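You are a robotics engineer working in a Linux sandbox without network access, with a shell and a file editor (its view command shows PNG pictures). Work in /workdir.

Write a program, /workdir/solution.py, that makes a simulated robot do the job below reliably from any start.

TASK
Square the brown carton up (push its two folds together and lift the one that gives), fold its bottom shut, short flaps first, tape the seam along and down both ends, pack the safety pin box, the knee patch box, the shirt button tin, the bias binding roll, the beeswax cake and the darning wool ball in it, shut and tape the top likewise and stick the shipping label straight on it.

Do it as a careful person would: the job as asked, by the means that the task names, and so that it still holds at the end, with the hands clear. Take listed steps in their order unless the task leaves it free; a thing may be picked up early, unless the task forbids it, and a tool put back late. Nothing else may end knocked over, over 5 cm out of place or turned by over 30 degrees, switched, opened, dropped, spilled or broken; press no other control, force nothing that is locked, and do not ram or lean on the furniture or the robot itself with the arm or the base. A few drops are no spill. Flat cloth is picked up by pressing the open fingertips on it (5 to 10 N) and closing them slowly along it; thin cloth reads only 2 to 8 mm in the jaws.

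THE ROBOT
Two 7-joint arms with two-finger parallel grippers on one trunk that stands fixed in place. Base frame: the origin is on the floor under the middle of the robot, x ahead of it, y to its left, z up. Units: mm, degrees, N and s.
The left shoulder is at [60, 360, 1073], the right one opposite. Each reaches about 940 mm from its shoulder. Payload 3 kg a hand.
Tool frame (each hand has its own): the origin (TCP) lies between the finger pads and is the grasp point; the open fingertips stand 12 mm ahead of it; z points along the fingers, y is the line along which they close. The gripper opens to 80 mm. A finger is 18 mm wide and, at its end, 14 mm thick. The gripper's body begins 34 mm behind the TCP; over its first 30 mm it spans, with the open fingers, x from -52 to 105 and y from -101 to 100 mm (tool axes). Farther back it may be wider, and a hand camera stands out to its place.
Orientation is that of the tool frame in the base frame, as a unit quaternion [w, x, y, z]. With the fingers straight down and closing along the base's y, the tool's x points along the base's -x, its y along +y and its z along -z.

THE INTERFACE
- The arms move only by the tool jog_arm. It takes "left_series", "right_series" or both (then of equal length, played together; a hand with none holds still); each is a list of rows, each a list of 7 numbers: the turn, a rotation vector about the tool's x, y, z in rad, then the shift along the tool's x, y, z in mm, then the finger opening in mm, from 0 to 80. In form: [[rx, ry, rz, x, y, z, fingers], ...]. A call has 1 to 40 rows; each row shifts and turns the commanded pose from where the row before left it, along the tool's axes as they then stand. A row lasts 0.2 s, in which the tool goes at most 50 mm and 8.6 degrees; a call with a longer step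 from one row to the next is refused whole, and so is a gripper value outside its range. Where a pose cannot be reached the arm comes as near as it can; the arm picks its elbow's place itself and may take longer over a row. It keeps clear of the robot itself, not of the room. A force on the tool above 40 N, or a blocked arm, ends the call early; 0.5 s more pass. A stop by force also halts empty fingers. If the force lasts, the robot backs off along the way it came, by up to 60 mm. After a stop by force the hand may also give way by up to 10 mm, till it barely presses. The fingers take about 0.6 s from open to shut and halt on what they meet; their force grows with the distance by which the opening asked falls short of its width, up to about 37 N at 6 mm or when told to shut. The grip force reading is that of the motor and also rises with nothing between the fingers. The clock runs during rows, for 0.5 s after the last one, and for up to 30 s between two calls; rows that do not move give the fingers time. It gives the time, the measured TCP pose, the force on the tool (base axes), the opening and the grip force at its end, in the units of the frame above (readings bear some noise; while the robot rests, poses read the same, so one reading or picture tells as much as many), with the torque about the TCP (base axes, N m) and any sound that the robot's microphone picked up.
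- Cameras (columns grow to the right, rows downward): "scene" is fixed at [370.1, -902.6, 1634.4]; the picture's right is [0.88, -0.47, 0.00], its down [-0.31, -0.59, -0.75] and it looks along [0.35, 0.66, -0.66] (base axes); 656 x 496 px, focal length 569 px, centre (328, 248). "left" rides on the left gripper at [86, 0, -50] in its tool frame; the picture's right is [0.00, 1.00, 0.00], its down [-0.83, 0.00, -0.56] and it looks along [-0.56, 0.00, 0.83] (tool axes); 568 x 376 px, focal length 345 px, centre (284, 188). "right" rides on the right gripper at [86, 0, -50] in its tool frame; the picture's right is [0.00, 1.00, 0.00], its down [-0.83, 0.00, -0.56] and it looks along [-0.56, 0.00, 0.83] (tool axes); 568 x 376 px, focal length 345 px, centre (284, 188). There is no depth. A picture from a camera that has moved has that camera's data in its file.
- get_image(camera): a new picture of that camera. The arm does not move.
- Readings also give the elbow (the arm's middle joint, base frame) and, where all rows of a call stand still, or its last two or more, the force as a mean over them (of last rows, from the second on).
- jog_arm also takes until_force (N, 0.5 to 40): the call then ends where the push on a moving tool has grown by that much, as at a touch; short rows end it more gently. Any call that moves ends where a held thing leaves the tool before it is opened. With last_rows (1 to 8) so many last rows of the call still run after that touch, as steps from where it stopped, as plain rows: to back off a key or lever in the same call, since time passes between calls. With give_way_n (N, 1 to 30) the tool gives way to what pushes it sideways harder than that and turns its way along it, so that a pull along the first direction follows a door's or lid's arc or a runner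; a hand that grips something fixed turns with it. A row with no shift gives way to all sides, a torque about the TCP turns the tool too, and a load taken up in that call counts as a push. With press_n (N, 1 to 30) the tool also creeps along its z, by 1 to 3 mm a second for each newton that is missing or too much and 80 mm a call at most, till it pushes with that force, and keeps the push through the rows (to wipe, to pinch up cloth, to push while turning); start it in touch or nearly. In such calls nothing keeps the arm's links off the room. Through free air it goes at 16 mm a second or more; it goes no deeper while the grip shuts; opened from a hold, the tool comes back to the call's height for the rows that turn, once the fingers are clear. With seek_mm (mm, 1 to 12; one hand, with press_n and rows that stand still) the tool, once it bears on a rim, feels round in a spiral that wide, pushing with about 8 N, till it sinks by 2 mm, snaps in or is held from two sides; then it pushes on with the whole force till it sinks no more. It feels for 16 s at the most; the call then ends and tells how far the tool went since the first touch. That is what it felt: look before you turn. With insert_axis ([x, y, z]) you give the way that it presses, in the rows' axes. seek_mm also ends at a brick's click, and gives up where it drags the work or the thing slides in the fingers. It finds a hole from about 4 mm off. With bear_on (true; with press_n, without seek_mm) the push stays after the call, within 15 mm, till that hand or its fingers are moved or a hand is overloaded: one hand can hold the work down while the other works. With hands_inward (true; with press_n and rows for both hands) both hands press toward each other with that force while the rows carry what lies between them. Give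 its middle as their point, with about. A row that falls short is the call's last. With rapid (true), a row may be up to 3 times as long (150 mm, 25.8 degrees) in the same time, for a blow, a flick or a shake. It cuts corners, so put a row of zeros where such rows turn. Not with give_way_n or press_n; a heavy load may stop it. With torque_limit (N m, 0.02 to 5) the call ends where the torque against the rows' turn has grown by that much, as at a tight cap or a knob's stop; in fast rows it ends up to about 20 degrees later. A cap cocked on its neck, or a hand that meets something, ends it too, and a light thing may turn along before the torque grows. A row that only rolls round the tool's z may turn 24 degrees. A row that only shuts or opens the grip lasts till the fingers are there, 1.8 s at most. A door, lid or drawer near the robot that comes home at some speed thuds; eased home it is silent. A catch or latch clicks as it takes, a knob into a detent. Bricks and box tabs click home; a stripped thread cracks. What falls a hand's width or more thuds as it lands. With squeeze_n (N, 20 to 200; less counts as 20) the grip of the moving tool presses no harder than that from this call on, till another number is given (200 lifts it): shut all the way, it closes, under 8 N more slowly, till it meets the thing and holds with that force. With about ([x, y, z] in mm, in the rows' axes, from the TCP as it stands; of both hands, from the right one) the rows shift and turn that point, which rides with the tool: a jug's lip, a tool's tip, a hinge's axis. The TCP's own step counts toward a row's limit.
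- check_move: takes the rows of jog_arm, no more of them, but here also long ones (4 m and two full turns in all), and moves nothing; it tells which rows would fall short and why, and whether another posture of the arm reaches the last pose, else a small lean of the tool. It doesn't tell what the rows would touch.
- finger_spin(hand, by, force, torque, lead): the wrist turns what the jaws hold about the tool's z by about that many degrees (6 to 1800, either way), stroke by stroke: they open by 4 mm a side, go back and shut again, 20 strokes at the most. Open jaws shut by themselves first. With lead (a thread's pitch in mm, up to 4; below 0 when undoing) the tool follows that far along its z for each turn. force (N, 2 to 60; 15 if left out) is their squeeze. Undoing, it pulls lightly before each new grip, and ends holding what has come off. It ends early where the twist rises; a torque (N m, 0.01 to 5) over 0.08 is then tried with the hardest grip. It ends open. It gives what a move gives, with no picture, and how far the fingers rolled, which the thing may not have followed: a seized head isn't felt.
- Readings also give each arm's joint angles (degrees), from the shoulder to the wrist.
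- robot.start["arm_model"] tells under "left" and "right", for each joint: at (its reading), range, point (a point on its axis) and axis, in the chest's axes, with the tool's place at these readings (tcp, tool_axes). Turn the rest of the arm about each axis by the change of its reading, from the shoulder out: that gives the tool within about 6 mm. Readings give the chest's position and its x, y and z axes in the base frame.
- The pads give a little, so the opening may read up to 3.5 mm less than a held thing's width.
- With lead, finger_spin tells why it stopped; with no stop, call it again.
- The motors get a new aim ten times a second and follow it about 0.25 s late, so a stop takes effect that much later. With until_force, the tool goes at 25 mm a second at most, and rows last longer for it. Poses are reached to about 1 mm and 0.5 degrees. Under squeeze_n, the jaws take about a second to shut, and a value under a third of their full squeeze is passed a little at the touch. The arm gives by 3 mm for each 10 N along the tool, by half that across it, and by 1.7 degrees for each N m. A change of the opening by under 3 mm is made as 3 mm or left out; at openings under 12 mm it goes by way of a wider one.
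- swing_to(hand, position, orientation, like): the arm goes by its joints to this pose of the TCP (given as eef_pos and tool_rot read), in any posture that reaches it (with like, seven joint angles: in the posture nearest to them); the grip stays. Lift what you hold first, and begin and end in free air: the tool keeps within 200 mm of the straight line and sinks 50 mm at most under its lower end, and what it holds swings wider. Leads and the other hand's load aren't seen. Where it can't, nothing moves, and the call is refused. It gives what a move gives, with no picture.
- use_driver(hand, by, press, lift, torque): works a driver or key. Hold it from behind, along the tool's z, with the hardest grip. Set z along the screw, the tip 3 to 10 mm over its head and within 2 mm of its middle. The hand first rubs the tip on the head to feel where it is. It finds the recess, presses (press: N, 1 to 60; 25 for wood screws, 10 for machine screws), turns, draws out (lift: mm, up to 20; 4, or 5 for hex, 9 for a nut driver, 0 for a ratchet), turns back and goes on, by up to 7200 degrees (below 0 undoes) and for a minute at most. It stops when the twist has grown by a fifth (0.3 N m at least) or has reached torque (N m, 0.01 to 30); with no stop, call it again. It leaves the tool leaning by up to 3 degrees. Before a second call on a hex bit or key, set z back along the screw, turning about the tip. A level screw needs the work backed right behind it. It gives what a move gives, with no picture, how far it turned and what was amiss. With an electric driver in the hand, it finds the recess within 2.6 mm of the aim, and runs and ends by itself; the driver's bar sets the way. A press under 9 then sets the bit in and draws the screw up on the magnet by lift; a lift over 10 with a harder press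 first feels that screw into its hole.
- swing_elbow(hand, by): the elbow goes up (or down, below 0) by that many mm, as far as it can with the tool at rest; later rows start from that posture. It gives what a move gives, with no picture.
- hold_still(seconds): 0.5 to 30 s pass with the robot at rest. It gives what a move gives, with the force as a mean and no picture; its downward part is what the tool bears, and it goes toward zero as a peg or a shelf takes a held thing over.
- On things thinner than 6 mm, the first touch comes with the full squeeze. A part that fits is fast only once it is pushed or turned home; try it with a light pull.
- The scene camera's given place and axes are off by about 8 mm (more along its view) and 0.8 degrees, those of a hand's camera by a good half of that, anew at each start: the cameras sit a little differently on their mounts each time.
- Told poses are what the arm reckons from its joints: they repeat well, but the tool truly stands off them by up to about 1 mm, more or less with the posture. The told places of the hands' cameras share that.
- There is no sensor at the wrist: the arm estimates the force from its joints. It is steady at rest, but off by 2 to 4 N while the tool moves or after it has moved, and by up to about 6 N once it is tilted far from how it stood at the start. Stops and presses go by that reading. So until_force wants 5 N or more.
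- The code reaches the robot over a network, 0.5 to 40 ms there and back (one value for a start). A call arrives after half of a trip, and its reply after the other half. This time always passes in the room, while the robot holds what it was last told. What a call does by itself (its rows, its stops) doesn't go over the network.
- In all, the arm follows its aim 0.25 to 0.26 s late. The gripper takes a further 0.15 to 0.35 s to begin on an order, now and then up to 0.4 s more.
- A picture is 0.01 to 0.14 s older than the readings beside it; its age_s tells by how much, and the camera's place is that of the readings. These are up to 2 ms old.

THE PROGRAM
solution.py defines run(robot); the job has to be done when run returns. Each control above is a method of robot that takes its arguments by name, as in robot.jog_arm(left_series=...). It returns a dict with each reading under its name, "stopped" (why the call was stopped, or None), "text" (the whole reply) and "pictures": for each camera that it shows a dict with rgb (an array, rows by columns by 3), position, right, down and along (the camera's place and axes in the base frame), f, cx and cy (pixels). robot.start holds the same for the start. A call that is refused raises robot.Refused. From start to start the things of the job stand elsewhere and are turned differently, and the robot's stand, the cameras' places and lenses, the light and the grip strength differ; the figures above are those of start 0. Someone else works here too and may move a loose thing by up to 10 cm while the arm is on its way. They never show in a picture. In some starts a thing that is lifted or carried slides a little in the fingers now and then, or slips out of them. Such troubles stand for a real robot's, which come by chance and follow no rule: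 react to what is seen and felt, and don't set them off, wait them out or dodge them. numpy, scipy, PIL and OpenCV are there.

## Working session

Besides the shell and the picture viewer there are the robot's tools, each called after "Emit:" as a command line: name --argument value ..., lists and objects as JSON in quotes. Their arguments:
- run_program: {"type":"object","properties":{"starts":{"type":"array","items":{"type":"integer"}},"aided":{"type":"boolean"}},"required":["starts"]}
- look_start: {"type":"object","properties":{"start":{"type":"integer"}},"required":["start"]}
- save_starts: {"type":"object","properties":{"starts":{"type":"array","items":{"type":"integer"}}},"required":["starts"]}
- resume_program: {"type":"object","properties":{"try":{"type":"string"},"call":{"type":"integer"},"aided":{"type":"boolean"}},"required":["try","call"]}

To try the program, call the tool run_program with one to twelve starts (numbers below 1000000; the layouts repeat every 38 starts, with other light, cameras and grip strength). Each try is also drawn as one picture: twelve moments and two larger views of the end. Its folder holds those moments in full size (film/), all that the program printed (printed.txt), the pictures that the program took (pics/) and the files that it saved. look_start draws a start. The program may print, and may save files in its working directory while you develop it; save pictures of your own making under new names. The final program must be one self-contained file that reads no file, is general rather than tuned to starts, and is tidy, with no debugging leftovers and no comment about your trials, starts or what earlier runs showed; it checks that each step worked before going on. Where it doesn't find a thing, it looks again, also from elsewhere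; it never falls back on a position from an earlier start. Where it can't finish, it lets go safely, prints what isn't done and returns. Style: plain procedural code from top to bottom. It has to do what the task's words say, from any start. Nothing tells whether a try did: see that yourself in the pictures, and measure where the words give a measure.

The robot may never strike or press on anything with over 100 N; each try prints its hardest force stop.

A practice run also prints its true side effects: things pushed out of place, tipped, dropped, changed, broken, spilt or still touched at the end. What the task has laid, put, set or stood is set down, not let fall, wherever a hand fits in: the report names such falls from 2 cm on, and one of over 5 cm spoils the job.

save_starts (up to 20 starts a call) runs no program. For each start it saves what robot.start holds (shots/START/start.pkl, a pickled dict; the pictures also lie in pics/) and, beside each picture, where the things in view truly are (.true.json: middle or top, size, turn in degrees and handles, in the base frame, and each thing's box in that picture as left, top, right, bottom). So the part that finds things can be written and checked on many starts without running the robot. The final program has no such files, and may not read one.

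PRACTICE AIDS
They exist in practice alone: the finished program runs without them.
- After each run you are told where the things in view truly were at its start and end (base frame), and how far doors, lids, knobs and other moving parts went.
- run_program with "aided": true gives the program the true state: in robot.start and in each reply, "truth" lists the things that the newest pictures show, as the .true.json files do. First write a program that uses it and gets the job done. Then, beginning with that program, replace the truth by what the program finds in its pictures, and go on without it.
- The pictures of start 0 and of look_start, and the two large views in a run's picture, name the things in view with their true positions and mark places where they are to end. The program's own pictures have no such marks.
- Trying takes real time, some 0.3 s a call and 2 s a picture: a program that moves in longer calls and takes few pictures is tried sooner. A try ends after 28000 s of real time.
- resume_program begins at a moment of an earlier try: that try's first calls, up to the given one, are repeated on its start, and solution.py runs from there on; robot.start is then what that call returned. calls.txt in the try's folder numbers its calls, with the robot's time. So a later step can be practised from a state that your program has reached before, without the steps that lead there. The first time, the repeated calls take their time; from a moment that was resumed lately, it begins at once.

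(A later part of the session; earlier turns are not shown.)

```bash
cd /workdir; cat src/b_vision.py src/c_find.py
```

```text
# ---------------------------------------------------------------- shapes, as lists of convex parts

def block(xs, ys, zs):
    return np.array([(x, y, z) for x in xs for y in ys for z in zs], float)


def prism(x, y, radii, zs, corners=24):
    return np.array([(x + r * sin(a), y + r * cos(a), z) for r, z in zip(radii, zs) for a in np.arange(corners) * 360 / corners])


def placed(parts, place):
    """Takes parts from a thing's own axes, with heights over the bench, into the room."""
    return [part @ turn(Z, place[2]).T + vec(place[0], place[1], BENCH) for part in parts]


def carton_parts(form, shear, flaps):
    """The carton's twelve panels. The flaps at the end that is worked on lean in by their angles: near, right, far, left."""
    side = vec(sin(shear), -cos(shear), 0) * 150.5
    corners = [vec(-75.25, 110, 0), vec(-75.25, -110, 0)]
    corners += [corner + side for corner in corners[::-1]]
    other_end = 0 if form in ("flat", "lying", "sleeve", "bottom up") else 90
    parts = []
    for i, angle in enumerate(flaps):
        a, b = corners[i], corners[(i + 1) % 4]
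        run, half = unit(b - a), (46, 42)[i % 2]
        outside = np.cross(run, Z)
        parts.append([end + Z * z + outside * t for end in (a, b) for z in (-half, half) for t in (0, 3.5)])
        for up, bend in ((Z, angle), (-Z, other_end)):
            length, face = up * cos(bend) - outside * sin(bend), outside * cos(bend) + up * sin(bend)
            parts.append([end + up * half + length * r + face * t for end in (a + run * 2.5, b - run * 2.5)
                          for r in (0, 75) for t in (0, 3.5)])
    parts = np.array(parts)
    if form in ("flat", "lying"):
        return parts[..., ::-1] * (-1, 1, 1) + (0, 75, 78.75)
    if form == "on its side":
        return parts[..., ::-1] * (-1, 1, 1) + (0, 0, 78.75)
    return parts + Z * (121 if other_end == 0 else 49.5)


def on_edge(parts):
    """The tape gun's parts when it stands on its roll and its handle's end, the roll's hub to the left."""
    return [(part - (36.6, 9.1, 29.5)) @ (turn(Y, -21.5) @ turn(X, -90)).T + Z * 54.8 for part in parts]


GUN_ROLL, GUN_ROLLER = prism(36.6, 9.1, (54.8, 54.8), (5, 54)), prism(140.2, -50, (13, 13), (5, 53), 12)
GUN_FRAME = np.vstack([block([127], [-44], (5, 54)), block([70], [52], (5, 54)), block([0], [-39], (0, 5)), block([135], [-49], (0, 5))])
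GUN_HANDLE = block((-154, -94, -34), (-29, -7), (11, 47))
HELD_LABEL = [block((-19, 57), (-38, 38), (95, 95.2)), np.vstack([block([-19], (-38, 38), [95]), block([-39], (-38, 38), [127])])]
THINGS = {   # colour, parts, and the angle after which the thing looks the same again
    "safety pin box": ("red", [block((-31, 31), (-22, 22), (5, 27))], 180),
    "knee patch box": ("green", [block((-33, 33), (-24, 24), (5, 31))], 180),
    "shirt button tin": ("blue", [prism(0, 0, (23.5, 25), (5, 29))], 1),
    "bias binding roll": ("pink", [prism(0, 0, (24, 24.5), (5, 33))], 1),
    "beeswax cake": ("yellow", [prism(0, 0, (24.5, 20.7), (5, 27), 6)], 60),
    "darning wool ball": ("grey", [prism(0, 0, (20, 26.5, 26.5, 20), (5, 15, 27, 37))], 1),
    "tray": ("brown", [block((-150, 150), (-100, 100), (0, 14))], 180),
    "tape gun": ("brown or black", [GUN_ROLL, GUN_ROLLER, GUN_FRAME], 360),
    "standing tape gun": ("brown or black", on_edge([GUN_ROLL, GUN_ROLLER, GUN_FRAME]), 360),
    "label": ("white", [block((-57, 57), (-38, 38), (75, 75.2))], 180),
    "flat carton": ("brown", [block((-121, 121), (-185, 185), (0, 10))], 180),
}
MARKS = {    # points at which a thing shows a colour of its own; the gun's hub is of the bench's colour
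    "tape gun": [("brown", prism(36.6, 9.1, [46], [54])), ("bench", prism(36.6, 9.1, [26], [54])),
                 ("dim", prism(140.2, -50, [6], [53]))],
    "standing tape gun": [("brown", block((-25, 0, 25), (-15, 0, 15), [105])), ("brown", block((71, 79), (-15, 0, 15), [155])),
                          *[("bench", block(range(-90, 31, 20), [y], [0])) for y in (-65, 65)]],
}


# ---------------------------------------------------------------- seeing

def photo(hand):
    """A picture from a hand's camera, with a mask for each colour that matters."""
    view = {key: np.asarray(value) for key, value in state["robot"].get_image(camera=hand)["pictures"][hand].items()}
    return coloured({**view, "hand": hand}, gap(hand))


def coloured(view, opening):
    smooth = cv2.GaussianBlur(view["rgb"].astype(np.float32) / 255, (0, 0), 0.7)
    hue, strength, light = cv2.split(cv2.cvtColor(smooth, cv2.COLOR_RGB2HSV))
    hue = (hue + 60) % 360 - 60
    rows, columns = np.indices(hue.shape)
    clear = (rows < 268) | (np.abs(columns - view["cx"]) < opening * 1.7 - 40)

    def tint(low, high, least):
        return (hue > low) & (hue < high) & (strength > least)

    def solid(mask):
        return ndimage.binary_fill_holes(cv2.morphologyEx(mask.astype(np.uint8), cv2.MORPH_CLOSE, np.ones((5, 5))))

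    bench = tint(135, 205, 0.09) & clear
    bench_hue, bench_light = (np.median(hue[bench]), np.median(light[bench])) if bench.sum() > 2000 else (170, 0.6)
    light /= bench_light
    brown, dark, white = tint(0, 75, 0.12), (light < 0.45) & clear, solid((strength < 0.15) & (light > 0.95))
    feeder = ndimage.binary_erosion((light < 0.72) & (strength < 0.28) & clear, iterations=3)
    masks = {"bench": bench, "brown": brown, "dark": dark, "dim": light < 0.68, "brown or black": brown | dark,
             "red": solid(tint(-8, 14, 0.28)), "pink": solid(tint(-55, 10, 0.13) & (strength < 0.55)),
             "green": solid(ndimage.binary_opening(tint(75, bench_hue - 25, 0.13), np.ones((3, 3)))), "blue": solid(tint(205, 250, 0.3)),
             "yellow": solid(tint(33, 62, 0.64 - (hue - 35) / 60)), "grey": (strength < 0.22) & (light < 1.1), "pale": white,
             "white": ndimage.binary_propagation(white & ndimage.binary_dilation(feeder, iterations=8), mask=white)}
    return {**view, "clear": clear, "masks": {name: mask & clear for name, mask in masks.items()}}


def project(view, points, mount=None):
    """Pixels of points in the room. mount is how far the camera is shifted (mm) and turned (degrees) on its hand."""
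    mount = state["mount"][view["hand"]] if mount is None else mount
    seen = (points - view["position"]) @ np.column_stack([view["right"], view["down"], view["along"]]) - mount[:3]
    seen = seen - np.cross(np.radians(mount[3:]), seen)
    return seen[..., :2] / np.maximum(seen[..., 2:], 20) * view["f"] + (view["cx"] - 0.5, view["cy"] - 0.5)


def read(mask, pixels):
    return ndimage.map_coordinates(mask.astype(np.float32), [pixels[..., 1], pixels[..., 0]], order=1)


def shows(views, colour, points):
    """The share of the points in view that have a colour."""
    pixels = [project(view, points) for view in views]
    seen = sum(read(view["clear"], at).sum() for view, at in zip(views, pixels))
    return sum(read(view["masks"][colour], at).sum() for view, at in zip(views, pixels)) / max(seen, 1)


def top_view(views, colour, height):
    """A map of the bench at a height: 1 where the pictures show the colour, -1 where they show another, else 0."""
    cells = np.dstack([*np.meshgrid(MAP_X, MAP_Y, indexing="ij"), np.full((len(MAP_X), len(MAP_Y)), BENCH + height)])
    pixels = [project(view, cells) for view in views]
    seen = sum(read(view["clear"], at) for view, at in zip(views, pixels))
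    shown = sum(read(view["masks"][colour], at) for view, at in zip(views, pixels))
    return ((2 * shown - seen) / np.maximum(seen, 1)).astype(np.float32)


def patterns(name, yaw):
    """Weights on the map for a thing at a yaw: for its footprint's rim against the surroundings, and for each of its marks."""
    parts = THINGS[name][1]
    half = int(np.linalg.norm(np.vstack(parts)[:, :2], axis=1).max() / CELL) + 8
    inside = np.zeros((2 * half + 1,) * 2, np.uint8)
    for part in placed(parts, (0, 0, yaw)):
        cv2.fillConvexPoly(inside, cv2.convexHull(np.round(part[:, 1::-1] / CELL + half).astype(np.int32)), 1)
    rim = inside - cv2.erode(inside, np.ones((7, 7)))
    around = cv2.dilate(inside, np.ones((7, 7))) - inside
    marks = [np.histogram2d(*points[:, :2].T / CELL, len(inside), [(-half - 0.5, half + 0.5)] * 2)[0] / len(points)
             for points in placed([points for _, points in MARKS.get(name, [])], (0, 0, yaw))]
    return [rim / rim.sum() - around / around.sum(), *marks]


def likely_places(name, views, near, within):
    """Three places near a point at which a thing's footprint fits its colour, with none of that colour round it."""
    colour, parts, period = THINGS[name]
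    charts = [top_view(views, colour, parts[0][:, 2].max() - 4)]
    charts += [top_view(views, mark, points[0, 2]) for mark, points in MARKS.get(name, [])]
    charts[0][MAP_X < state["edge"] - 10] = -1
    yaws = np.arange(0, period, 6)
    fits = [sum(cv2.filter2D(chart, -1, pattern.astype(np.float32), borderType=cv2.BORDER_CONSTANT)
                for chart, pattern in zip(charts, patterns(name, yaw))) for yaw in yaws]
    best, places = np.max(fits, axis=0), []
    best[np.hypot(MAP_X[:, None] - near[0], MAP_Y - near[1]) > within] = -9
    for _ in range(3):
        i, j = np.unravel_index(best.argmax(), best.shape)
        places.append(vec(MAP_X[i], MAP_Y[j], yaws[np.argmax([fit[i, j] for fit in fits])]))
        best[np.hypot(MAP_X[:, None] - MAP_X[i], MAP_Y - MAP_Y[j]) < 35] = -9
    return places


def silhouette(view, parts):
    """Points on the outline that the parts make in a picture, as weights of their corners, and the outward normals."""
    pixels = [project(view, part) for part in parts]
    cover = np.zeros(view["clear"].shape, np.uint8)
    first, edges = 0, []
    for corners in pixels:
        hull = cv2.convexHull(corners.astype(np.float32), returnPoints=False).ravel()
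        cv2.fillConvexPoly(cover, np.round(corners[hull] * 16).astype(np.int32), 1, shift=4)
        for a, b in zip(hull, np.roll(hull, -1)):
            step = corners[b] - corners[a]
            count = min(100, round(np.linalg.norm(step) / 5))
            edges += [(first + a, first + b, (k + 0.5) / count, *unit(vec(step[1], -step[0]))) for k in range(count)]
        first += len(corners)
    edges = np.array(edges).reshape(-1, 5)
    weights = np.zeros((len(edges), first))
    for end, share in ((0, 1 - edges[:, 2]), (1, edges[:, 2])):
        weights[np.arange(len(edges)), edges[:, end].astype(int)] = share
    points, normals = project(view, weights @ np.vstack(parts)), edges[:, 3:]
    keep = (read(cover, points + 2.5 * normals) < 0.1) & (read(view["clear"], points) > 0.9)
    return weights[keep], normals[keep], points[keep]


def edge_offsets(view, colour, points, normals, reach):
    """How far along each normal the picture passes from the colour to its background; NaN where it does not."""
    steps = np.arange(-reach - 2, reach + 2.1, 0.5)
    pixels = points[:, None] + normals[:, None] * steps[:, None]
    inside = read(view["masks"][colour], pixels)
    outside = read(view["masks"]["bench"] if "brown" in colour else view["clear"] & ~view["masks"][colour], pixels)
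    border = (outside[:, 4:-5] < 0.5) & (outside[:, 5:-4] >= 0.5) & (inside[:, :-9] > 0.5) & (outside[:, 9:] > 0.5)
    offsets = np.where(border, steps[4:-5] + 0.25, 1e3)
    nearest = offsets[np.arange(len(points)), np.abs(offsets).argmin(axis=1)]
    return np.where(nearest < 1e3, nearest, np.nan)


def fit_shape(shape, colour, guess, spread, views, calibrate=False):
    """Adjusts a shape's numbers till its outline lies on the pictures' edges. Returns them and the share that then does.

    With calibrate, the cameras' mounts are adjusted along with them."""
    count = len(guess)
    start = np.r_[guess, 0, np.zeros(12 * calibrate)]
    spread = np.r_[spread, 0.5, np.tile([3, 3, 3, 0.35, 0.35, 0.35], 2 * calibrate)]
    x = start
    for reach in (30, 20, 12, 6, 3, 3):
        parts, targets, total, close = shape(x[:count]), [], 0, 0
        for view in views:
            weights, normals, points = silhouette(view, parts)
            offsets = edge_offsets(view, colour, points, normals, reach)
            found = np.isfinite(offsets)
            targets.append((view, weights[found], normals[found], points[found] + normals[found] * offsets[found, None]))
            near = np.abs(offsets - x[count]) < 2
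            plain = sum(read(view["masks"]["bench"], points + normals * off) for off in (-4, 4)) > 0.5
            total, close = total + np.sum(near | plain | ("brown" not in colour)), close + near.sum()

        def misses(numbers):
            corners = np.vstack(shape(numbers[:count]))
            mounts = dict(zip(HANDS, numbers[count + 1:].reshape(-1, 6)))
            return np.concatenate([np.sum((project(view, weights @ corners, mounts.get(view["hand"])) - target) * normals, axis=1)
                                   + numbers[count] for view, weights, normals, target in targets])

        for _ in range(3):
            miss = misses(x)
            slope = np.column_stack([(misses(x + step) - miss) * 100 for step in np.diag(spread) / 100])
            trust = 0.25 / (1 + (miss / (reach / 3)) ** 2)
            x = x - spread * np.linalg.solve(slope.T * trust @ slope + np.eye(len(x)), slope.T @ (trust * miss) + (x - start) / spread)
        if calibrate:
            state["mount"] = dict(zip(HANDS, x[count + 1:].reshape(2, 6)))
    return x[:count], close / max(total, 20)


def find_in(name, views, near, within):
    """A thing's place near a point as these pictures show it, or None."""
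    colour, parts, period = THINGS[name]
    fits = [fit_shape(lambda x: placed(parts, x), colour, guess, (10, 10, 8 if period > 1 else 0.01), views)
            for guess in likely_places(name, views, near, within)]
    good = [(share - rank / 8, *place) for rank, (place, share) in enumerate(fits) if share > 0.55
            and all(shows(views, mark, *placed([points], place)) > 0.7 for mark, points in MARKS.get(name, []))]
    return vec(*max(good)[1:3], wrap(max(good)[3], period)) if good else None


# ---------------------------------------------------------------- finding things

def look_down(hand, x, y):
    swing(hand, viewpoint(vec(np.clip(x, 520, 780), y, BENCH), 480, lean(X, 34, 1)))
    return photo(hand)


def search(name, hand, near, within):
    """Looks for a thing from several places above the bench."""
    for dx, dy in ((0, 0), (-120, 0), (120, 0), (0, 150), (0, -150)):
        place = find_in(name, [look_down(hand, near[0] + dx, near[1] + dy)], near, within)
        if place is not None:
            return place
    raise Trouble(f"the {name} was not found")


def has_moved(name, hand):
    """Finds a thing again, from where the hand is or else from above. Returns whether the hand has to aim anew."""
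    before, over, angles = state[name], aim(hand), joints(hand)
    place, in_place = find_in(name, [photo(hand)], before, 125), True
    if place is None:
        place = search(name, hand, before, 200)
        in_place = swing_like(hand, over, angles)
    state[name] = vec(*place[:2], before[2] + wrap(place[2] - before[2], THINGS[name][2]))
    return not in_place or np.abs(state[name] - before).max() > 15


def still_there(name, hand):
    """Whether an item, of which the hand's camera may see only a part, is where it was last found."""
    colour, parts, _ = THINGS[name]
    views = [photo(hand)]
    place, _ = fit_shape(lambda x: placed(parts, x), colour, state[name], (10, 10, 2), views)
    core = block(range(-15, 16, 3), range(-15, 16, 3), (10, 15, 20))
    return shows(views, colour, *placed([core], state[name])) > 0.2 and np.linalg.norm(place[:2] - state[name][:2]) < 12


def bench_edge(views):
    """How far ahead the bench begins."""
    chart = top_view(views, "bench", 0)
    share = (chart > 0).sum(axis=1) / np.maximum((chart != 0).sum(axis=1), 60)
    return MAP_X[np.convolve(share, np.repeat((1, -1), 10), "same")[MAP_X < 660].argmax()]


def slots_first(flat, views):
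    """The flat carton's place, turned so that the slots in its upper layer lie left of its middle."""
    def darkness(y):
        lines = [placed([block((*range(-110, -54, 5), *range(55, 111, 5)), [y + off], [11])], flat)[0] for off in range(-8, 9)]
        return max(sum(read(view["masks"]["dark"], project(view, line)).sum() for view in views) for line in lines)

    return vec(*flat[:2], wrap(flat[2] + (0 if darkness(35) > darkness(-35) else 180)))


def find_flat(near):
    """Looks for the flat carton from above."""
    for dy in (0, -120, 120):
        views = [look_down("right", near[0] + dx, near[1] + dy) for dx in (90, -70)]
        flat = find_in("flat carton", views, near, 250)
        if flat is not None:
            flat, *_, share = fit_carton(slots_first(flat, views), "flat", views)
            if share > 0.8:
                return flat
    raise Trouble("the flat carton was not found")


def calibrate(guess):
    """Looks at the flat carton from six sides to learn how each camera sits on its hand. Returns its place, or None."""
    views = []
    for hand in HANDS:
        state["mount"][hand] = np.zeros(6)
        for R in (lean(X, 34, 1), lean(-Y * SIDE[hand], 10), lean(X, 0)):
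            swing(hand, viewpoint(spot(guess, 0, 0, BENCH), 420, R))
            views.append(photo(hand))
        park(hand)
    flat, *_, share = fit_carton(slots_first(fit_carton(guess, "flat", views)[0], views), "flat", views, calibrate=True)
    return flat if share > 0.78 else None


def survey():
    """Finds everything on the bench. Returns the flat carton's place."""
    views = []
    for hand, ys in (("left", [290]), ("right", [-420, -70])):
        views += [look_down(hand, x, y) for y in ys for x in (760, 560)]
        park(hand)
    state["edge"] = bench_edge(views)

    def locate(name, hand, near, within):
        state[name] = find_in(name, views, near, within)
        if state[name] is None:
            state[name] = search(name, hand, near, within)
            park(hand)
        return state[name]

    for guess in likely_places("flat carton", views, (640, -60), 280):
        flat = calibrate(guess)
        if flat is not None:
            break
    need(flat is not None, "the flat carton was not found")
    locate("tape gun", "right", (660, -370), 300)
    locate("label", "right", (600, -530), 300)
    tray = locate("tray", "left", (700, 280), 350)
    for name in ITEMS:
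        locate(name, "left", tray, 170)
    return flat


def fit_carton(place, form, views, calibrate=False):
    """The carton's place, its walls' angle, its flaps' angles, and the share of its outline that fits the pictures."""
    shear, give = {"flat": (2, 0.5), "lying": (32, 12), "sleeve": (32, 12)}.get(form, (90, 2))
    flaps, flap_give = {"open": (state["flaps"], 15), "bottom up": (88, 4), "shut": (88, 4)}.get(form, (0, 3))
    x, share = fit_shape(lambda x: placed(carton_parts(form, x[3], x[4:]), x), "brown", np.r_[place, shear, np.zeros(4) + flaps],
                         (12, 12, 6, give, *[flap_give] * 4), views, calibrate)
    return x[:3], x[3], x[4:], share


def find_carton(form, views):
    """Finds the carton near its last place and keeps what was seen. Returns whether it has this form."""
    fit = fit_carton(state["box"], form, views)
    if fit[3] < 0.8:
        others = [fit_carton(state["box"] + (dx, dy, 0), form, views) for dx in range(-90, 91, 45) for dy in range(-90, 91, 45)]
        fit = fit_carton(max(others, key=lambda other: other[3])[0], form, views)
    if fit[3] > 0.6:
        state["box"], state["shear"] = fit[:2]
        state["flaps"] = fit[2] if form == "open" else state["flaps"]
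    return fit[3] > 0.6


def views_of_carton(hands, height, back=0):
    """Pictures of the carton from two sides: from both hands, or from the right one while the left one holds it."""
    middle = spot(state["box"], 0, 0, BENCH + height)
    lookouts = [("right", 95), ("right", 50)] if len(hands) == 1 else [("left", -50), ("right", 50)]
    views = []
    for hand, yaw in sorted(lookouts, key=lambda lookout: SIDE[lookout[0]] * aim(lookout[0])[0][1]):
        swing(hand, viewpoint(middle - Y * 60 * (state["shear"] < 60), 430 + back, lean(heading(yaw), 10)))
        views += [photo(hand)] if len(hands) == 1 else []
    return views or [photo(hand) for hand in hands]


def look_at_carton(form, hands=HANDS):
    """Checks that the carton has this form, if need be with a second look from farther off. Returns its place."""
    height = 100 if form in ("sleeve", "bottom up") else 50
    need(any(find_carton(form, views_of_carton(hands, height, back)) for back in (0, 70)), f"the carton was not found {form}")
    return state["box"]
```

```bash
cd /workdir; cat src/dev_log.py src/dev_run.py mk.sh ex.sh l.sh b.sh; cat dev/e51.py; ls runs | tail -40
```

```text
# ======== dev only
import pickle, os
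def log(*a):
    with open("log.txt", "a") as f: print(*a, file=f)
DEV = {"n": 0, "views": [], "truth": {}, "marks": {}}
def _truth(r):
    t = r.get("truth") or []
    if isinstance(t, dict): t = t.get("things", t)
    return {x["name"]: x for x in t}
def _carton(T):
    c = T.get("brown carton"); s = f" C{[round(v) for v in c['centre']]}/{c['yaw']:.0f}/{c['tilt']} " if c else " "
    for n, t in sorted(T.items()):
        if "now" in t and "carton" in n and 3 < abs(t["now"]) and abs(t["now"] - 90) > 3: s += "".join(w[0] for w in n.split()[2:]).upper().replace("F", "F") + ("k" if "back" in n else "") + f"={t['now']:.0f} "
    s = "" if s == DEV.get("said") else DEV.update(said=s) or s
    return s + "".join(DEV.pop("moved", []))
class Spy:
    def __init__(self, robot): self.r = robot; self.start = robot.start; self.Refused = robot.Refused; DEV["truth"].update(_truth(robot.start))
    def __getattr__(self, name):
        def call(**kw):
            import sys
            f = sys._getframe(1); who = []
            while f:
                if f.f_code.co_name not in ("move", "swing", "swing_straight", "swing_like", "<genexpr>", "fingers", "photo", "<lambda>", "<listcomp>"): who.append(f"{f.f_code.co_name}:{f.f_lineno}")
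                f = f.f_back
            try: r = getattr(self.r, name)(**kw)
            except self.Refused as err:
                log(f"[{DEV['n']}] {who[0]} {name} REFUSED {str(err)[:300]}"); raise
            DEV["n"] += 1; T = _truth(r)
            for n_, t_ in T.items():
                o_ = DEV["truth"].get(n_)
                if o_ and not any(w in n_ for w in ("carton", "repair", "pattern", "spool", "button ") if n_ != "shirt button tin") and "centre" in t_ and np.linalg.norm(np.subtract(o_["centre"], t_["centre"])) > 2.5 and not (t_["centre"][2] > 975 and o_["centre"][2] > 935):
                    DEV.setdefault("moved", []).append(f" <{n_.split()[-2]} {[round(v) for v in t_['centre']]}/{t_.get('yaw', 0):.0f}/{t_.get('tilt')}>")
            DEV["truth"].update(T); DEV["last"] = T
            if name == "get_image":
                pic = dict(r["pictures"][kw["camera"]]); pic["png"] = cv2.imencode(".png", np.asarray(pic.pop("rgb"))[..., ::-1])[1].tobytes()
                rd = {k: v for k, v in r.items() if k not in ("pictures", "truth")}
                os.makedirs("views", exist_ok=True)
                pickle.dump(dict(pic=pic, hand=kw["camera"], truth=T, known=dict(DEV["truth"]), reading=rd, who=who[:4], n=DEV["n"]), open(f"views/{DEV['n']:03d}.pkl", "wb"))
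                log(f"[{DEV['n']}] {who[0]} photo {kw['camera']}" + _carton(T)); return r
            if name == "check_move": return r
            s = f"[{DEV['n']}] {who[0]} {name[:3]} t={r['time_s']:.0f}"
            for h in HANDS:
                p = r[h + "_eef_pos"]; F = r[h + "_ft_force"]
                if h + "_series" in kw or kw.get("hand") == h or np.linalg.norm(F) > 5.5:
                    s += f" |{h[0]} {p[0]:.0f},{p[1]:.0f},{p[2]:.1f} F={F[0]:.1f},{F[1]:.1f},{F[2]:.1f} g={r[h + '_finger_gap']}"
            for h in HANDS:
                q = np.array(r[h + "_joint angles"]); lo, hi = state["model"][h]["range"].T; sl = np.minimum(q - lo, hi - q)
                if sl.min() < 9 and h + "_series" in kw: s += f" TIGHT {h[0]} j{sl.argmin() + 1}={q[sl.argmin()]:.0f}"
            if name == "swing_to": s += " q=" + ",".join(f"{v:.0f}" for v in r[kw["hand"] + "_joint angles"])
            for l in r["text"].split("\n"):
                k = l.split(":")[0]
                if not (k.startswith(("left_", "right_", "chest", "time_s", "stops so far")) or "joints allow" in k): s += " <" + l[:200].split("; the commanded pose")[0] + ">"
            log(s + (_carton(T) if T else "")); return r
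        return call
def run(robot):
    import base64, time
    robot = Spy(robot); first = 0
    if RESUME:
        first, saved, DEV["n"], DEV["truth"] = pickle.loads(base64.b64decode(RESUME))
        state.update(saved, robot=robot, reading=robot.start); state["aim"] = saved["aim"]; state.setdefault("slant", 0)
    else: begin(robot)
    try:
        for i, (what, step) in enumerate(STEPS):
            if i < first or i > LAST: continue
            pickle.dump((i, {k: v for k, v in state.items() if k not in ("robot", "reading")}, DEV["n"], DEV["truth"]), open(f"step{i}.pkl", "wb"))
            log(f"==== {i} {what} call {DEV['n']} cpu {time.process_time():.0f}", np.round(state.get("box", 0), 1)); do(step)
        print("ALL DONE")
    except (Trouble, robot.Refused) as t:
        import traceback; log("TROUBLE", t, [f"{f.name}:{f.lineno}" for f in traceback.extract_tb(t.__traceback__)][1:-1]); print("TROUBLE in", what, t)
        for c in ("scene", "left", "right"): robot.get_image(camera=c)
    pickle.dump(DEV["truth"], open("truth.pkl", "wb"))
_fit_carton = fit_carton
def fit_carton(place, form, views, calibrate=False):
    import sys
    out = _fit_carton(place, form, views, calibrate)
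    if "dx" not in sys._getframe(1).f_locals: log("   fit", form, np.round(place, 1), "->", np.round(out[0], 1), f"shear {out[1]:.1f} share {out[3]:.2f}", np.round(out[2]))
    return out
_find_in = find_in
def find_in(name, views, near, within):
    out = _find_in(name, views, near, within); t = DEV["truth"].get({"tray": "order tray", "tape gun": "teal tape gun", "label": "shipping label"}.get(name, name))
    log("   find", name, None if out is None else np.round(out, 1), "true", t and (t["centre"], t["yaw"])); return out
_back_off = back_off
def back_off(hand):
    log("   BACK OFF", hand); return _back_off(hand)
#!/bin/bash
# usage: mk.sh [LAST] [RUNDIR STEP]
cd /workdir
python3 - "$@" <<'P'
import sys, base64, pickle
a = sys.argv[1:]; last = int(a[0]) if a else 99; res = None
if len(a) > 1:
    raw = open(f"runs/{a[1]}/step{a[2]}.pkl", "rb").read(); res = base64.b64encode(raw).decode(); print("resume", a[1], "call", pickle.loads(raw)[2])
open("src/dev_cfg.py", "w").write(f"\nLAST = {last}\nRESUME = {res!r}\n")
P
./b.sh a_core.py b_vision.py c_find.py d_job.py dev_log.py dev_cfg.py dev_run.py
#!/bin/bash
# usage: ex.sh FILE RUNDIR STEP CALL   (FILE in dev/, defines experiment())
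cd /workdir; ./mk.sh 99 $2 $3 >/dev/null
cat dev/$1 >> solution.py
cat >> solution.py <<P

STEPS = [("x", lambda again: None)] * $3 + [("experiment", lambda again: (DEV.update(n=$4), state.update(aim={h: pose(h) for h in HANDS}), experiment()))]
P
python3 -m py_compile solution.py
#!/bin/bash
# usage: l.sh RUN [first] [last] [width]
cd /workdir; d=$(ls -d runs/$1 | tail -1)
awk -v a=${2:-0} -v b=${3:-99999} '{ if (match($0, /^\[[0-9]+\]/)) n = substr($0, 2, RLENGTH - 2) + 0; if (n >= a && n <= b) print }' $d/log.txt | sed 's/ jog t=/ /; s/ swi t=/ SW /; s/ BWk=178//; s/heard: //; s/\(rip, \)\{2,\}/rip+ /' | grep -v "run:[0-9]* photo" | cut -c1-${4:-190}
#!/bin/bash
cd /workdir/src; cat "$@" > /workdir/solution.py; python3 -m py_compile /workdir/solution.py && echo built

def experiment():
    box = BOX; state["gun's home"] = state["tape gun"]; state["opening"]["right"] = 0; state["opening"]["left"] = 36
    state["aim"]["left"] = shifted(aim("left"), -Z * 4)
    across, along = sides(box)
    def roller(a, h, pitch): return put(ROLLER, spot(box, 0, a, BOTTOM + h), axes(across, along * cos(pitch) + Z * sin(pitch)))
    for a in range(-129, -110):
        move(right=[roller(a, -41, 81)], mm=4); log("a", a)
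    move(right=[roller(-111, -4, 81)], mm=5)
    state["robot"].get_image(camera="scene")
088_start12
088_start16
088_start17
088_start20
088_start24
088_start27
088_start3
088_start31
088_start33
088_start6
088_start9
089_start6
090_start6
091_start27
092_start42
092_start45
092_start46
092_start48
092_start50
092_start51
092_start52
092_start53
092_start55
092_start56
092_start72
092_start75
093_start110
093_start57
093_start59
093_start61
093_start63
093_start64
093_start66
093_start67
093_start68
093_start70
093_start73
093_start74
094_start64
095_start64
```

```bash
cd /workdir; for s in 59 70; do echo "=== $s"; grep -n "==== 10" runs/093_start$s/log.txt; n=$(grep "==== 10" runs/093_start$s/log.txt | sed 's/.*call \([0-9]*\).*/\1/'); ./l.sh 093_start$s $((n-1)) 9999 200 | tail -60; done
```

```text
=== 59
232:==== 10 packing call 197 cpu 27 [ 600.1 -100.9   54.8]
[196] views_of_carton:702 photo left
[197] views_of_carton:702 photo right
   fit open [ 599.3 -100.5   54.9] -> [ 600.1 -100.9   54.8] shear 90.3 share 0.92 [-81. -47. -73. -53.]
==== 10 packing call 197 cpu 27 [ 600.1 -100.9   54.8]
[198] park:308 SW 422 |r 420,-430,1229.6 F=-1.3,0.0,1.4 g=40.4 q=-10,-34,-0,128,-0,86,-11
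[199] take_item:1279 SW 427 |l 808,230,1096.0 F=-1.4,-0.1,1.7 g=40.4 q=8,26,2,87,1,44,-185
[200] has_moved:587 photo left
   find safety pin box [875.2 212.7 -13.4] true None
[201] take_item:1282 429 |l 875,213,936.0 F=-3.2,2.4,2.4 g=64.4
[202] take_item:1283 431 |l 875,212,921.7 F=-2.8,0.5,2.3 g=64.4 <stopped in row 6 (left hand): the force on the tool changed by as much as was asked>
[203] take_item:1289 432 |l 815,212,1087.9 F=0.8,1.5,0.0 g=64.4
[204] take_item:1279 SW 434 |l 807,229,1095.6 F=-1.5,0.1,1.5 g=64.4 q=9,26,1,87,2,45,-185
[205] has_moved:587 photo left
   find safety pin box [859.9 178.8 -14.1] true None
[206] take_item:1279 SW 437 |l 792,196,1095.6 F=-2.0,1.3,2.0 g=64.4 q=11,24,2,90,-0,44,-181
[207] has_moved:587 photo left
   find safety pin box [860.9 179.4 -13.9] true None
[208] take_item:1282 439 |l 861,179,936.2 F=-1.5,0.9,0.7 g=64.4
[209] take_item:1283 441 |l 861,179,927.8 F=-1.0,-0.7,2.1 g=64.4 <stopped in row 4 (left hand): the force on the tool changed by as much as was asked>
[210] take_item:1289 442 |l 800,179,1088.2 F=-2.3,0.2,0.4 g=64.4
[211] take_item:1279 SW 446 |l 793,196,1095.8 F=-1.6,0.8,0.5 g=64.4 q=12,24,1,89,0,44,-182
[212] has_moved:587 photo left
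   find safety pin box [860.  179.8 -13.6] true None
[213] take_item:1282 448 |l 860,180,935.8 F=-2.8,0.5,1.3 g=64.4
[214] take_item:1283 449 |l 861,180,927.5 F=0.4,1.9,1.9 g=64.4 <stopped in row 5 (left hand): the force on the tool changed by as much as was asked>
[215] take_item:1289 451 |l 800,178,1089.9 F=-0.3,0.1,2.0 g=64.4
[216] take_item:1279 SW 454 |l 792,196,1094.9 F=-1.0,0.2,1.9 g=64.4 q=12,24,1,90,0,43,-181
[217] has_moved:587 photo left
   find safety pin box [860.  179.3 -13.9] true None
[218] take_item:1282 456 |l 860,179,936.3 F=-2.5,0.3,0.1 g=64.4
[219] take_item:1283 458 |l 861,179,927.6 F=-0.3,0.3,-1.0 g=64.4 <stopped in row 5 (left hand): the force on the tool changed by as much as was asked>
[220] take_item:1289 459 |l 801,178,1089.9 F=-0.5,1.3,1.7 g=64.4
[221] take_item:1279 SW 463 |l 792,196,1095.8 F=-1.4,0.0,0.9 g=64.4 q=10,24,3,90,-1,44,-181
[222] has_moved:587 photo left
   find safety pin box [859.9 179.9 -13.6] true None
[223] take_item:1282 464 |l 860,180,936.3 F=-0.5,2.9,2.5 g=64.4
[224] take_item:1283 466 |l 860,180,927.7 F=0.0,3.0,2.4 g=64.4 <stopped in row 5 (left hand): the force on the tool changed by as much as was asked>
[225] take_item:1289 468 |l 799,180,1088.9 F=0.3,0.7,1.6 g=64.4
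TROUBLE the fingers did not get the safety pin box ['do:1494', 'pack_items:1326']
=== 70
237:==== 10 packing call 201 cpu 32 [600.9   2.3  55. ]
[201] views_of_carton:702 photo right
   fit open [600.2   0.7  55.1] -> [600.9   2.3  55. ] shear 90.5 share 0.91 [-79. -47. -74. -48.]
==== 10 packing call 201 cpu 32 [600.9   2.3  55. ]
[202] park:308 SW 422 |r 421,-430,1229.5 F=-1.3,-0.6,0.1 g=40.3 q=-10,-34,-0,128,-0,86,-11
[203] take_item:1279 SW 424 |l 566,360,1096.1 F=-1.3,0.3,2.3 g=40.3 q=1,6,0,104,-4,92,-9
[204] has_moved:587 photo left
   find safety pin box [500.1 372.5 -10.7] true None
[205] take_item:1282 426 |l 500,373,935.7 F=-0.6,-1.3,2.2 g=64.2
[206] take_item:1283 427 |l 500,372,905.8 F=-1.0,0.8,-0.2 g=64.2
[207] still_there:598 photo left
[208] take_item:1285 429 |l 500,372,905.8 F=-1.1,0.8,-0.2 g=42.9
[209] set_in_carton:1302 431 |l 574,359,1106.1 F=-0.7,-0.2,0.6 g=42.8
[210] set_in_carton:1303 SW 434 |l 576,62,1119.9 F=-1.5,-0.5,1.9 g=42.6 q=29,7,8,104,-25,72,-79
[211] set_in_carton:1304 436 |l 621,30,920.8 F=-1.6,-0.1,0.7 g=42.6
[212] set_in_carton:1305 437 |l 621,30,910.0 F=-1.6,-0.7,1.8 g=42.6 <stopped in row 4 (left hand): the force on the tool changed by as much as was asked>
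[213] set_in_carton:1307 439 |l 621,30,910.0 F=-1.8,-0.6,1.9 g=53.6
[214] set_in_carton:1308 442 |l 576,64,1119.9 F=-1.1,-2.1,1.6 g=53.6
[215] take_item:1279 SW 444 |l 564,285,1097.3 F=-0.5,-3.1,0.9 g=53.6 q=20,-8,-4,126,-26,64,-81
[216] has_moved:587 photo left
   find knee patch box [588.9 350.1 -18.4] true None
[217] take_item:1282 446 |l 589,350,937.7 F=-1.7,-1.5,0.4 g=79.6
[218] take_item:1283 447 |l 589,350,907.9 F=0.3,-1.0,2.1 g=79.6
[219] still_there:598 photo left
[220] take_item:1289 449 |l 529,350,1089.7 F=-0.8,-0.6,1.6 g=79.6
[221] take_item:1279 SW 452 |l 566,285,1098.4 F=-2.4,-0.1,1.4 g=79.6 q=15,-8,1,125,-26,64,-81
[222] has_moved:587 photo left
   find knee patch box [589.1 349.8 -18.6] true None
[223] take_item:1282 454 |l 589,350,938.4 F=-2.3,0.9,1.5 g=79.6
[224] take_item:1283 456 |l 589,350,908.4 F=-1.5,-0.6,0.2 g=79.6
[225] still_there:598 photo left
[226] take_item:1289 458 |l 529,350,1089.9 F=-0.3,-0.4,1.2 g=79.6
[227] take_item:1279 SW 460 |l 567,284,1098.2 F=-1.3,0.1,2.4 g=79.6 q=14,-8,2,125,-26,64,-81
[228] has_moved:587 photo left
   find knee patch box [588.3 350.2 -18.8] true None
[229] take_item:1282 462 |l 588,351,938.4 F=-3.1,-0.1,3.0 g=79.6
[230] take_item:1283 464 |l 588,351,908.4 F=-2.9,0.2,3.1 g=79.6
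[231] still_there:598 photo left
[232] take_item:1289 466 |l 528,351,1090.0 F=-2.6,-0.1,1.2 g=79.6
[233] take_item:1279 SW 468 |l 566,285,1098.1 F=-2.3,-1.0,0.2 g=79.6 q=12,-8,3,125,-26,64,-81
[234] has_moved:587 photo left
   find knee patch box [588.8 349.8 -18.6] true None
[235] take_item:1282 471 |l 589,350,938.3 F=-1.2,-1.5,2.2 g=79.6
[236] take_item:1283 472 |l 589,349,908.4 F=-1.0,0.0,2.1 g=79.6
[237] still_there:598 photo left
[238] take_item:1289 474 |l 529,349,1090.0 F=-1.3,-1.6,0.9 g=79.6
[239] take_item:1279 SW 476 |l 567,283,1098.3 F=-1.5,0.6,1.2 g=79.6 q=12,-8,4,125,-25,64,-81
[240] has_moved:587 photo left
   find knee patch box [589.  349.7 -19. ] true None
[241] take_item:1282 478 |l 589,349,938.5 F=-0.7,0.5,0.9 g=79.6
[242] take_item:1283 480 |l 589,349,908.5 F=-1.2,-0.2,3.6 g=79.6
[243] still_there:598 photo left
[244] take_item:1289 482 |l 529,349,1089.6 F=0.0,-3.3,1.3 g=79.6
[245] take_item:1279 SW 484 |l 566,284,1097.5 F=-1.8,-2.2,2.7 g=79.6 q=14,-8,2,125,-26,64,-82
[246] has_moved:587 photo left
   find knee patch box [588.7 349.6 -18.9] true None
[247] take_item:1282 487 |l 589,350,938.0 F=-1.5,-0.1,-0.4 g=79.6
[248] take_item:1283 489 |l 589,349,908.6 F=-1.3,0.6,1.0 g=79.6
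[249] still_there:598 photo left
[250] take_item:1289 491 |l 528,349,1090.3 F=-1.5,-1.0,1.6 g=79.6
TROUBLE the fingers did not get the knee patch box ['do:1494', 'pack_items:1326']
```

```bash
cd /workdir; cat dev/views.py | head -30; python3 dev/views.py 093_start59 2 1.0 200 205 207 226; cp /tmp/m.png /tmp/m1.png; python3 dev/views.py 093_start70 2 1.0 216 219 222 251; cat dev/vt.py
```

```text
import pickle, glob, sys, cv2, numpy as np
def load(f):
    d = pickle.load(open(f, 'rb')); p = d['pic']
    p['rgb'] = cv2.imdecode(np.frombuffer(p['png'], np.uint8), 1)[..., ::-1].copy()
    d['view'] = {**{k: np.asarray(v) for k, v in p.items() if k != 'png'}, 'hand': d['hand']}
    return d
def sheet(ims, cols=3, scale=1.0, path='/tmp/m.png'):
    h, w = int(376 * scale), int(568 * scale)
    ims = [cv2.resize(i, (w, h), interpolation=cv2.INTER_AREA) for i in ims]
    ims += [np.zeros_like(ims[0])] * (-len(ims) % cols)
    cv2.imwrite(path, np.vstack([np.hstack(ims[i:i + cols]) for i in range(0, len(ims), cols)])[..., ::-1])
if __name__ == '__main__':
    run = glob.glob(f'/workdir/runs/{sys.argv[1]}*')[0]; want = [int(v) for v in sys.argv[4:]]
    ds = [load(f) for f in sorted(glob.glob(run + '/views/*.pkl')) if not want or int(f[-7:-4]) in want]
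    sheet([cv2.putText(d['view']['rgb'].copy(), str(d['n']), (5, 25), 0, .8, (255, 0, 255), 2) for d in ds], int(sys.argv[2]), float(sys.argv[3]))
import sys, glob, pickle; sys.path.insert(0,'/workdir/dev')
from views import load, sheet
exec("".join(open('/workdir/src/' + f).read() for f in ('a_core.py', 'b_vision.py', 'c_find.py', 'd_job.py')))
np.set_printoptions(precision=2, suppress=True, linewidth=200)
def getv(run, n, opening=80):
    d = load(glob.glob(f'/workdir/runs/{run}*/views/{n:03d}.pkl')[0]); return coloured(d['view'], d['reading'].get(d['hand'] + '_finger_gap', opening)), d
def setstate(run, step):
    state.clear(); state.update(pickle.load(open(glob.glob(f'/workdir/runs/{run}*/step{step}.pkl')[0], 'rb'))[1])
def draw(view, parts, col=(255,0,255)):
    im = view['rgb'].copy()
    for p in silhouette(view, parts)[2]: cv2.circle(im, (int(p[0]), int(p[1])), 1, col, -1)
    return im
```

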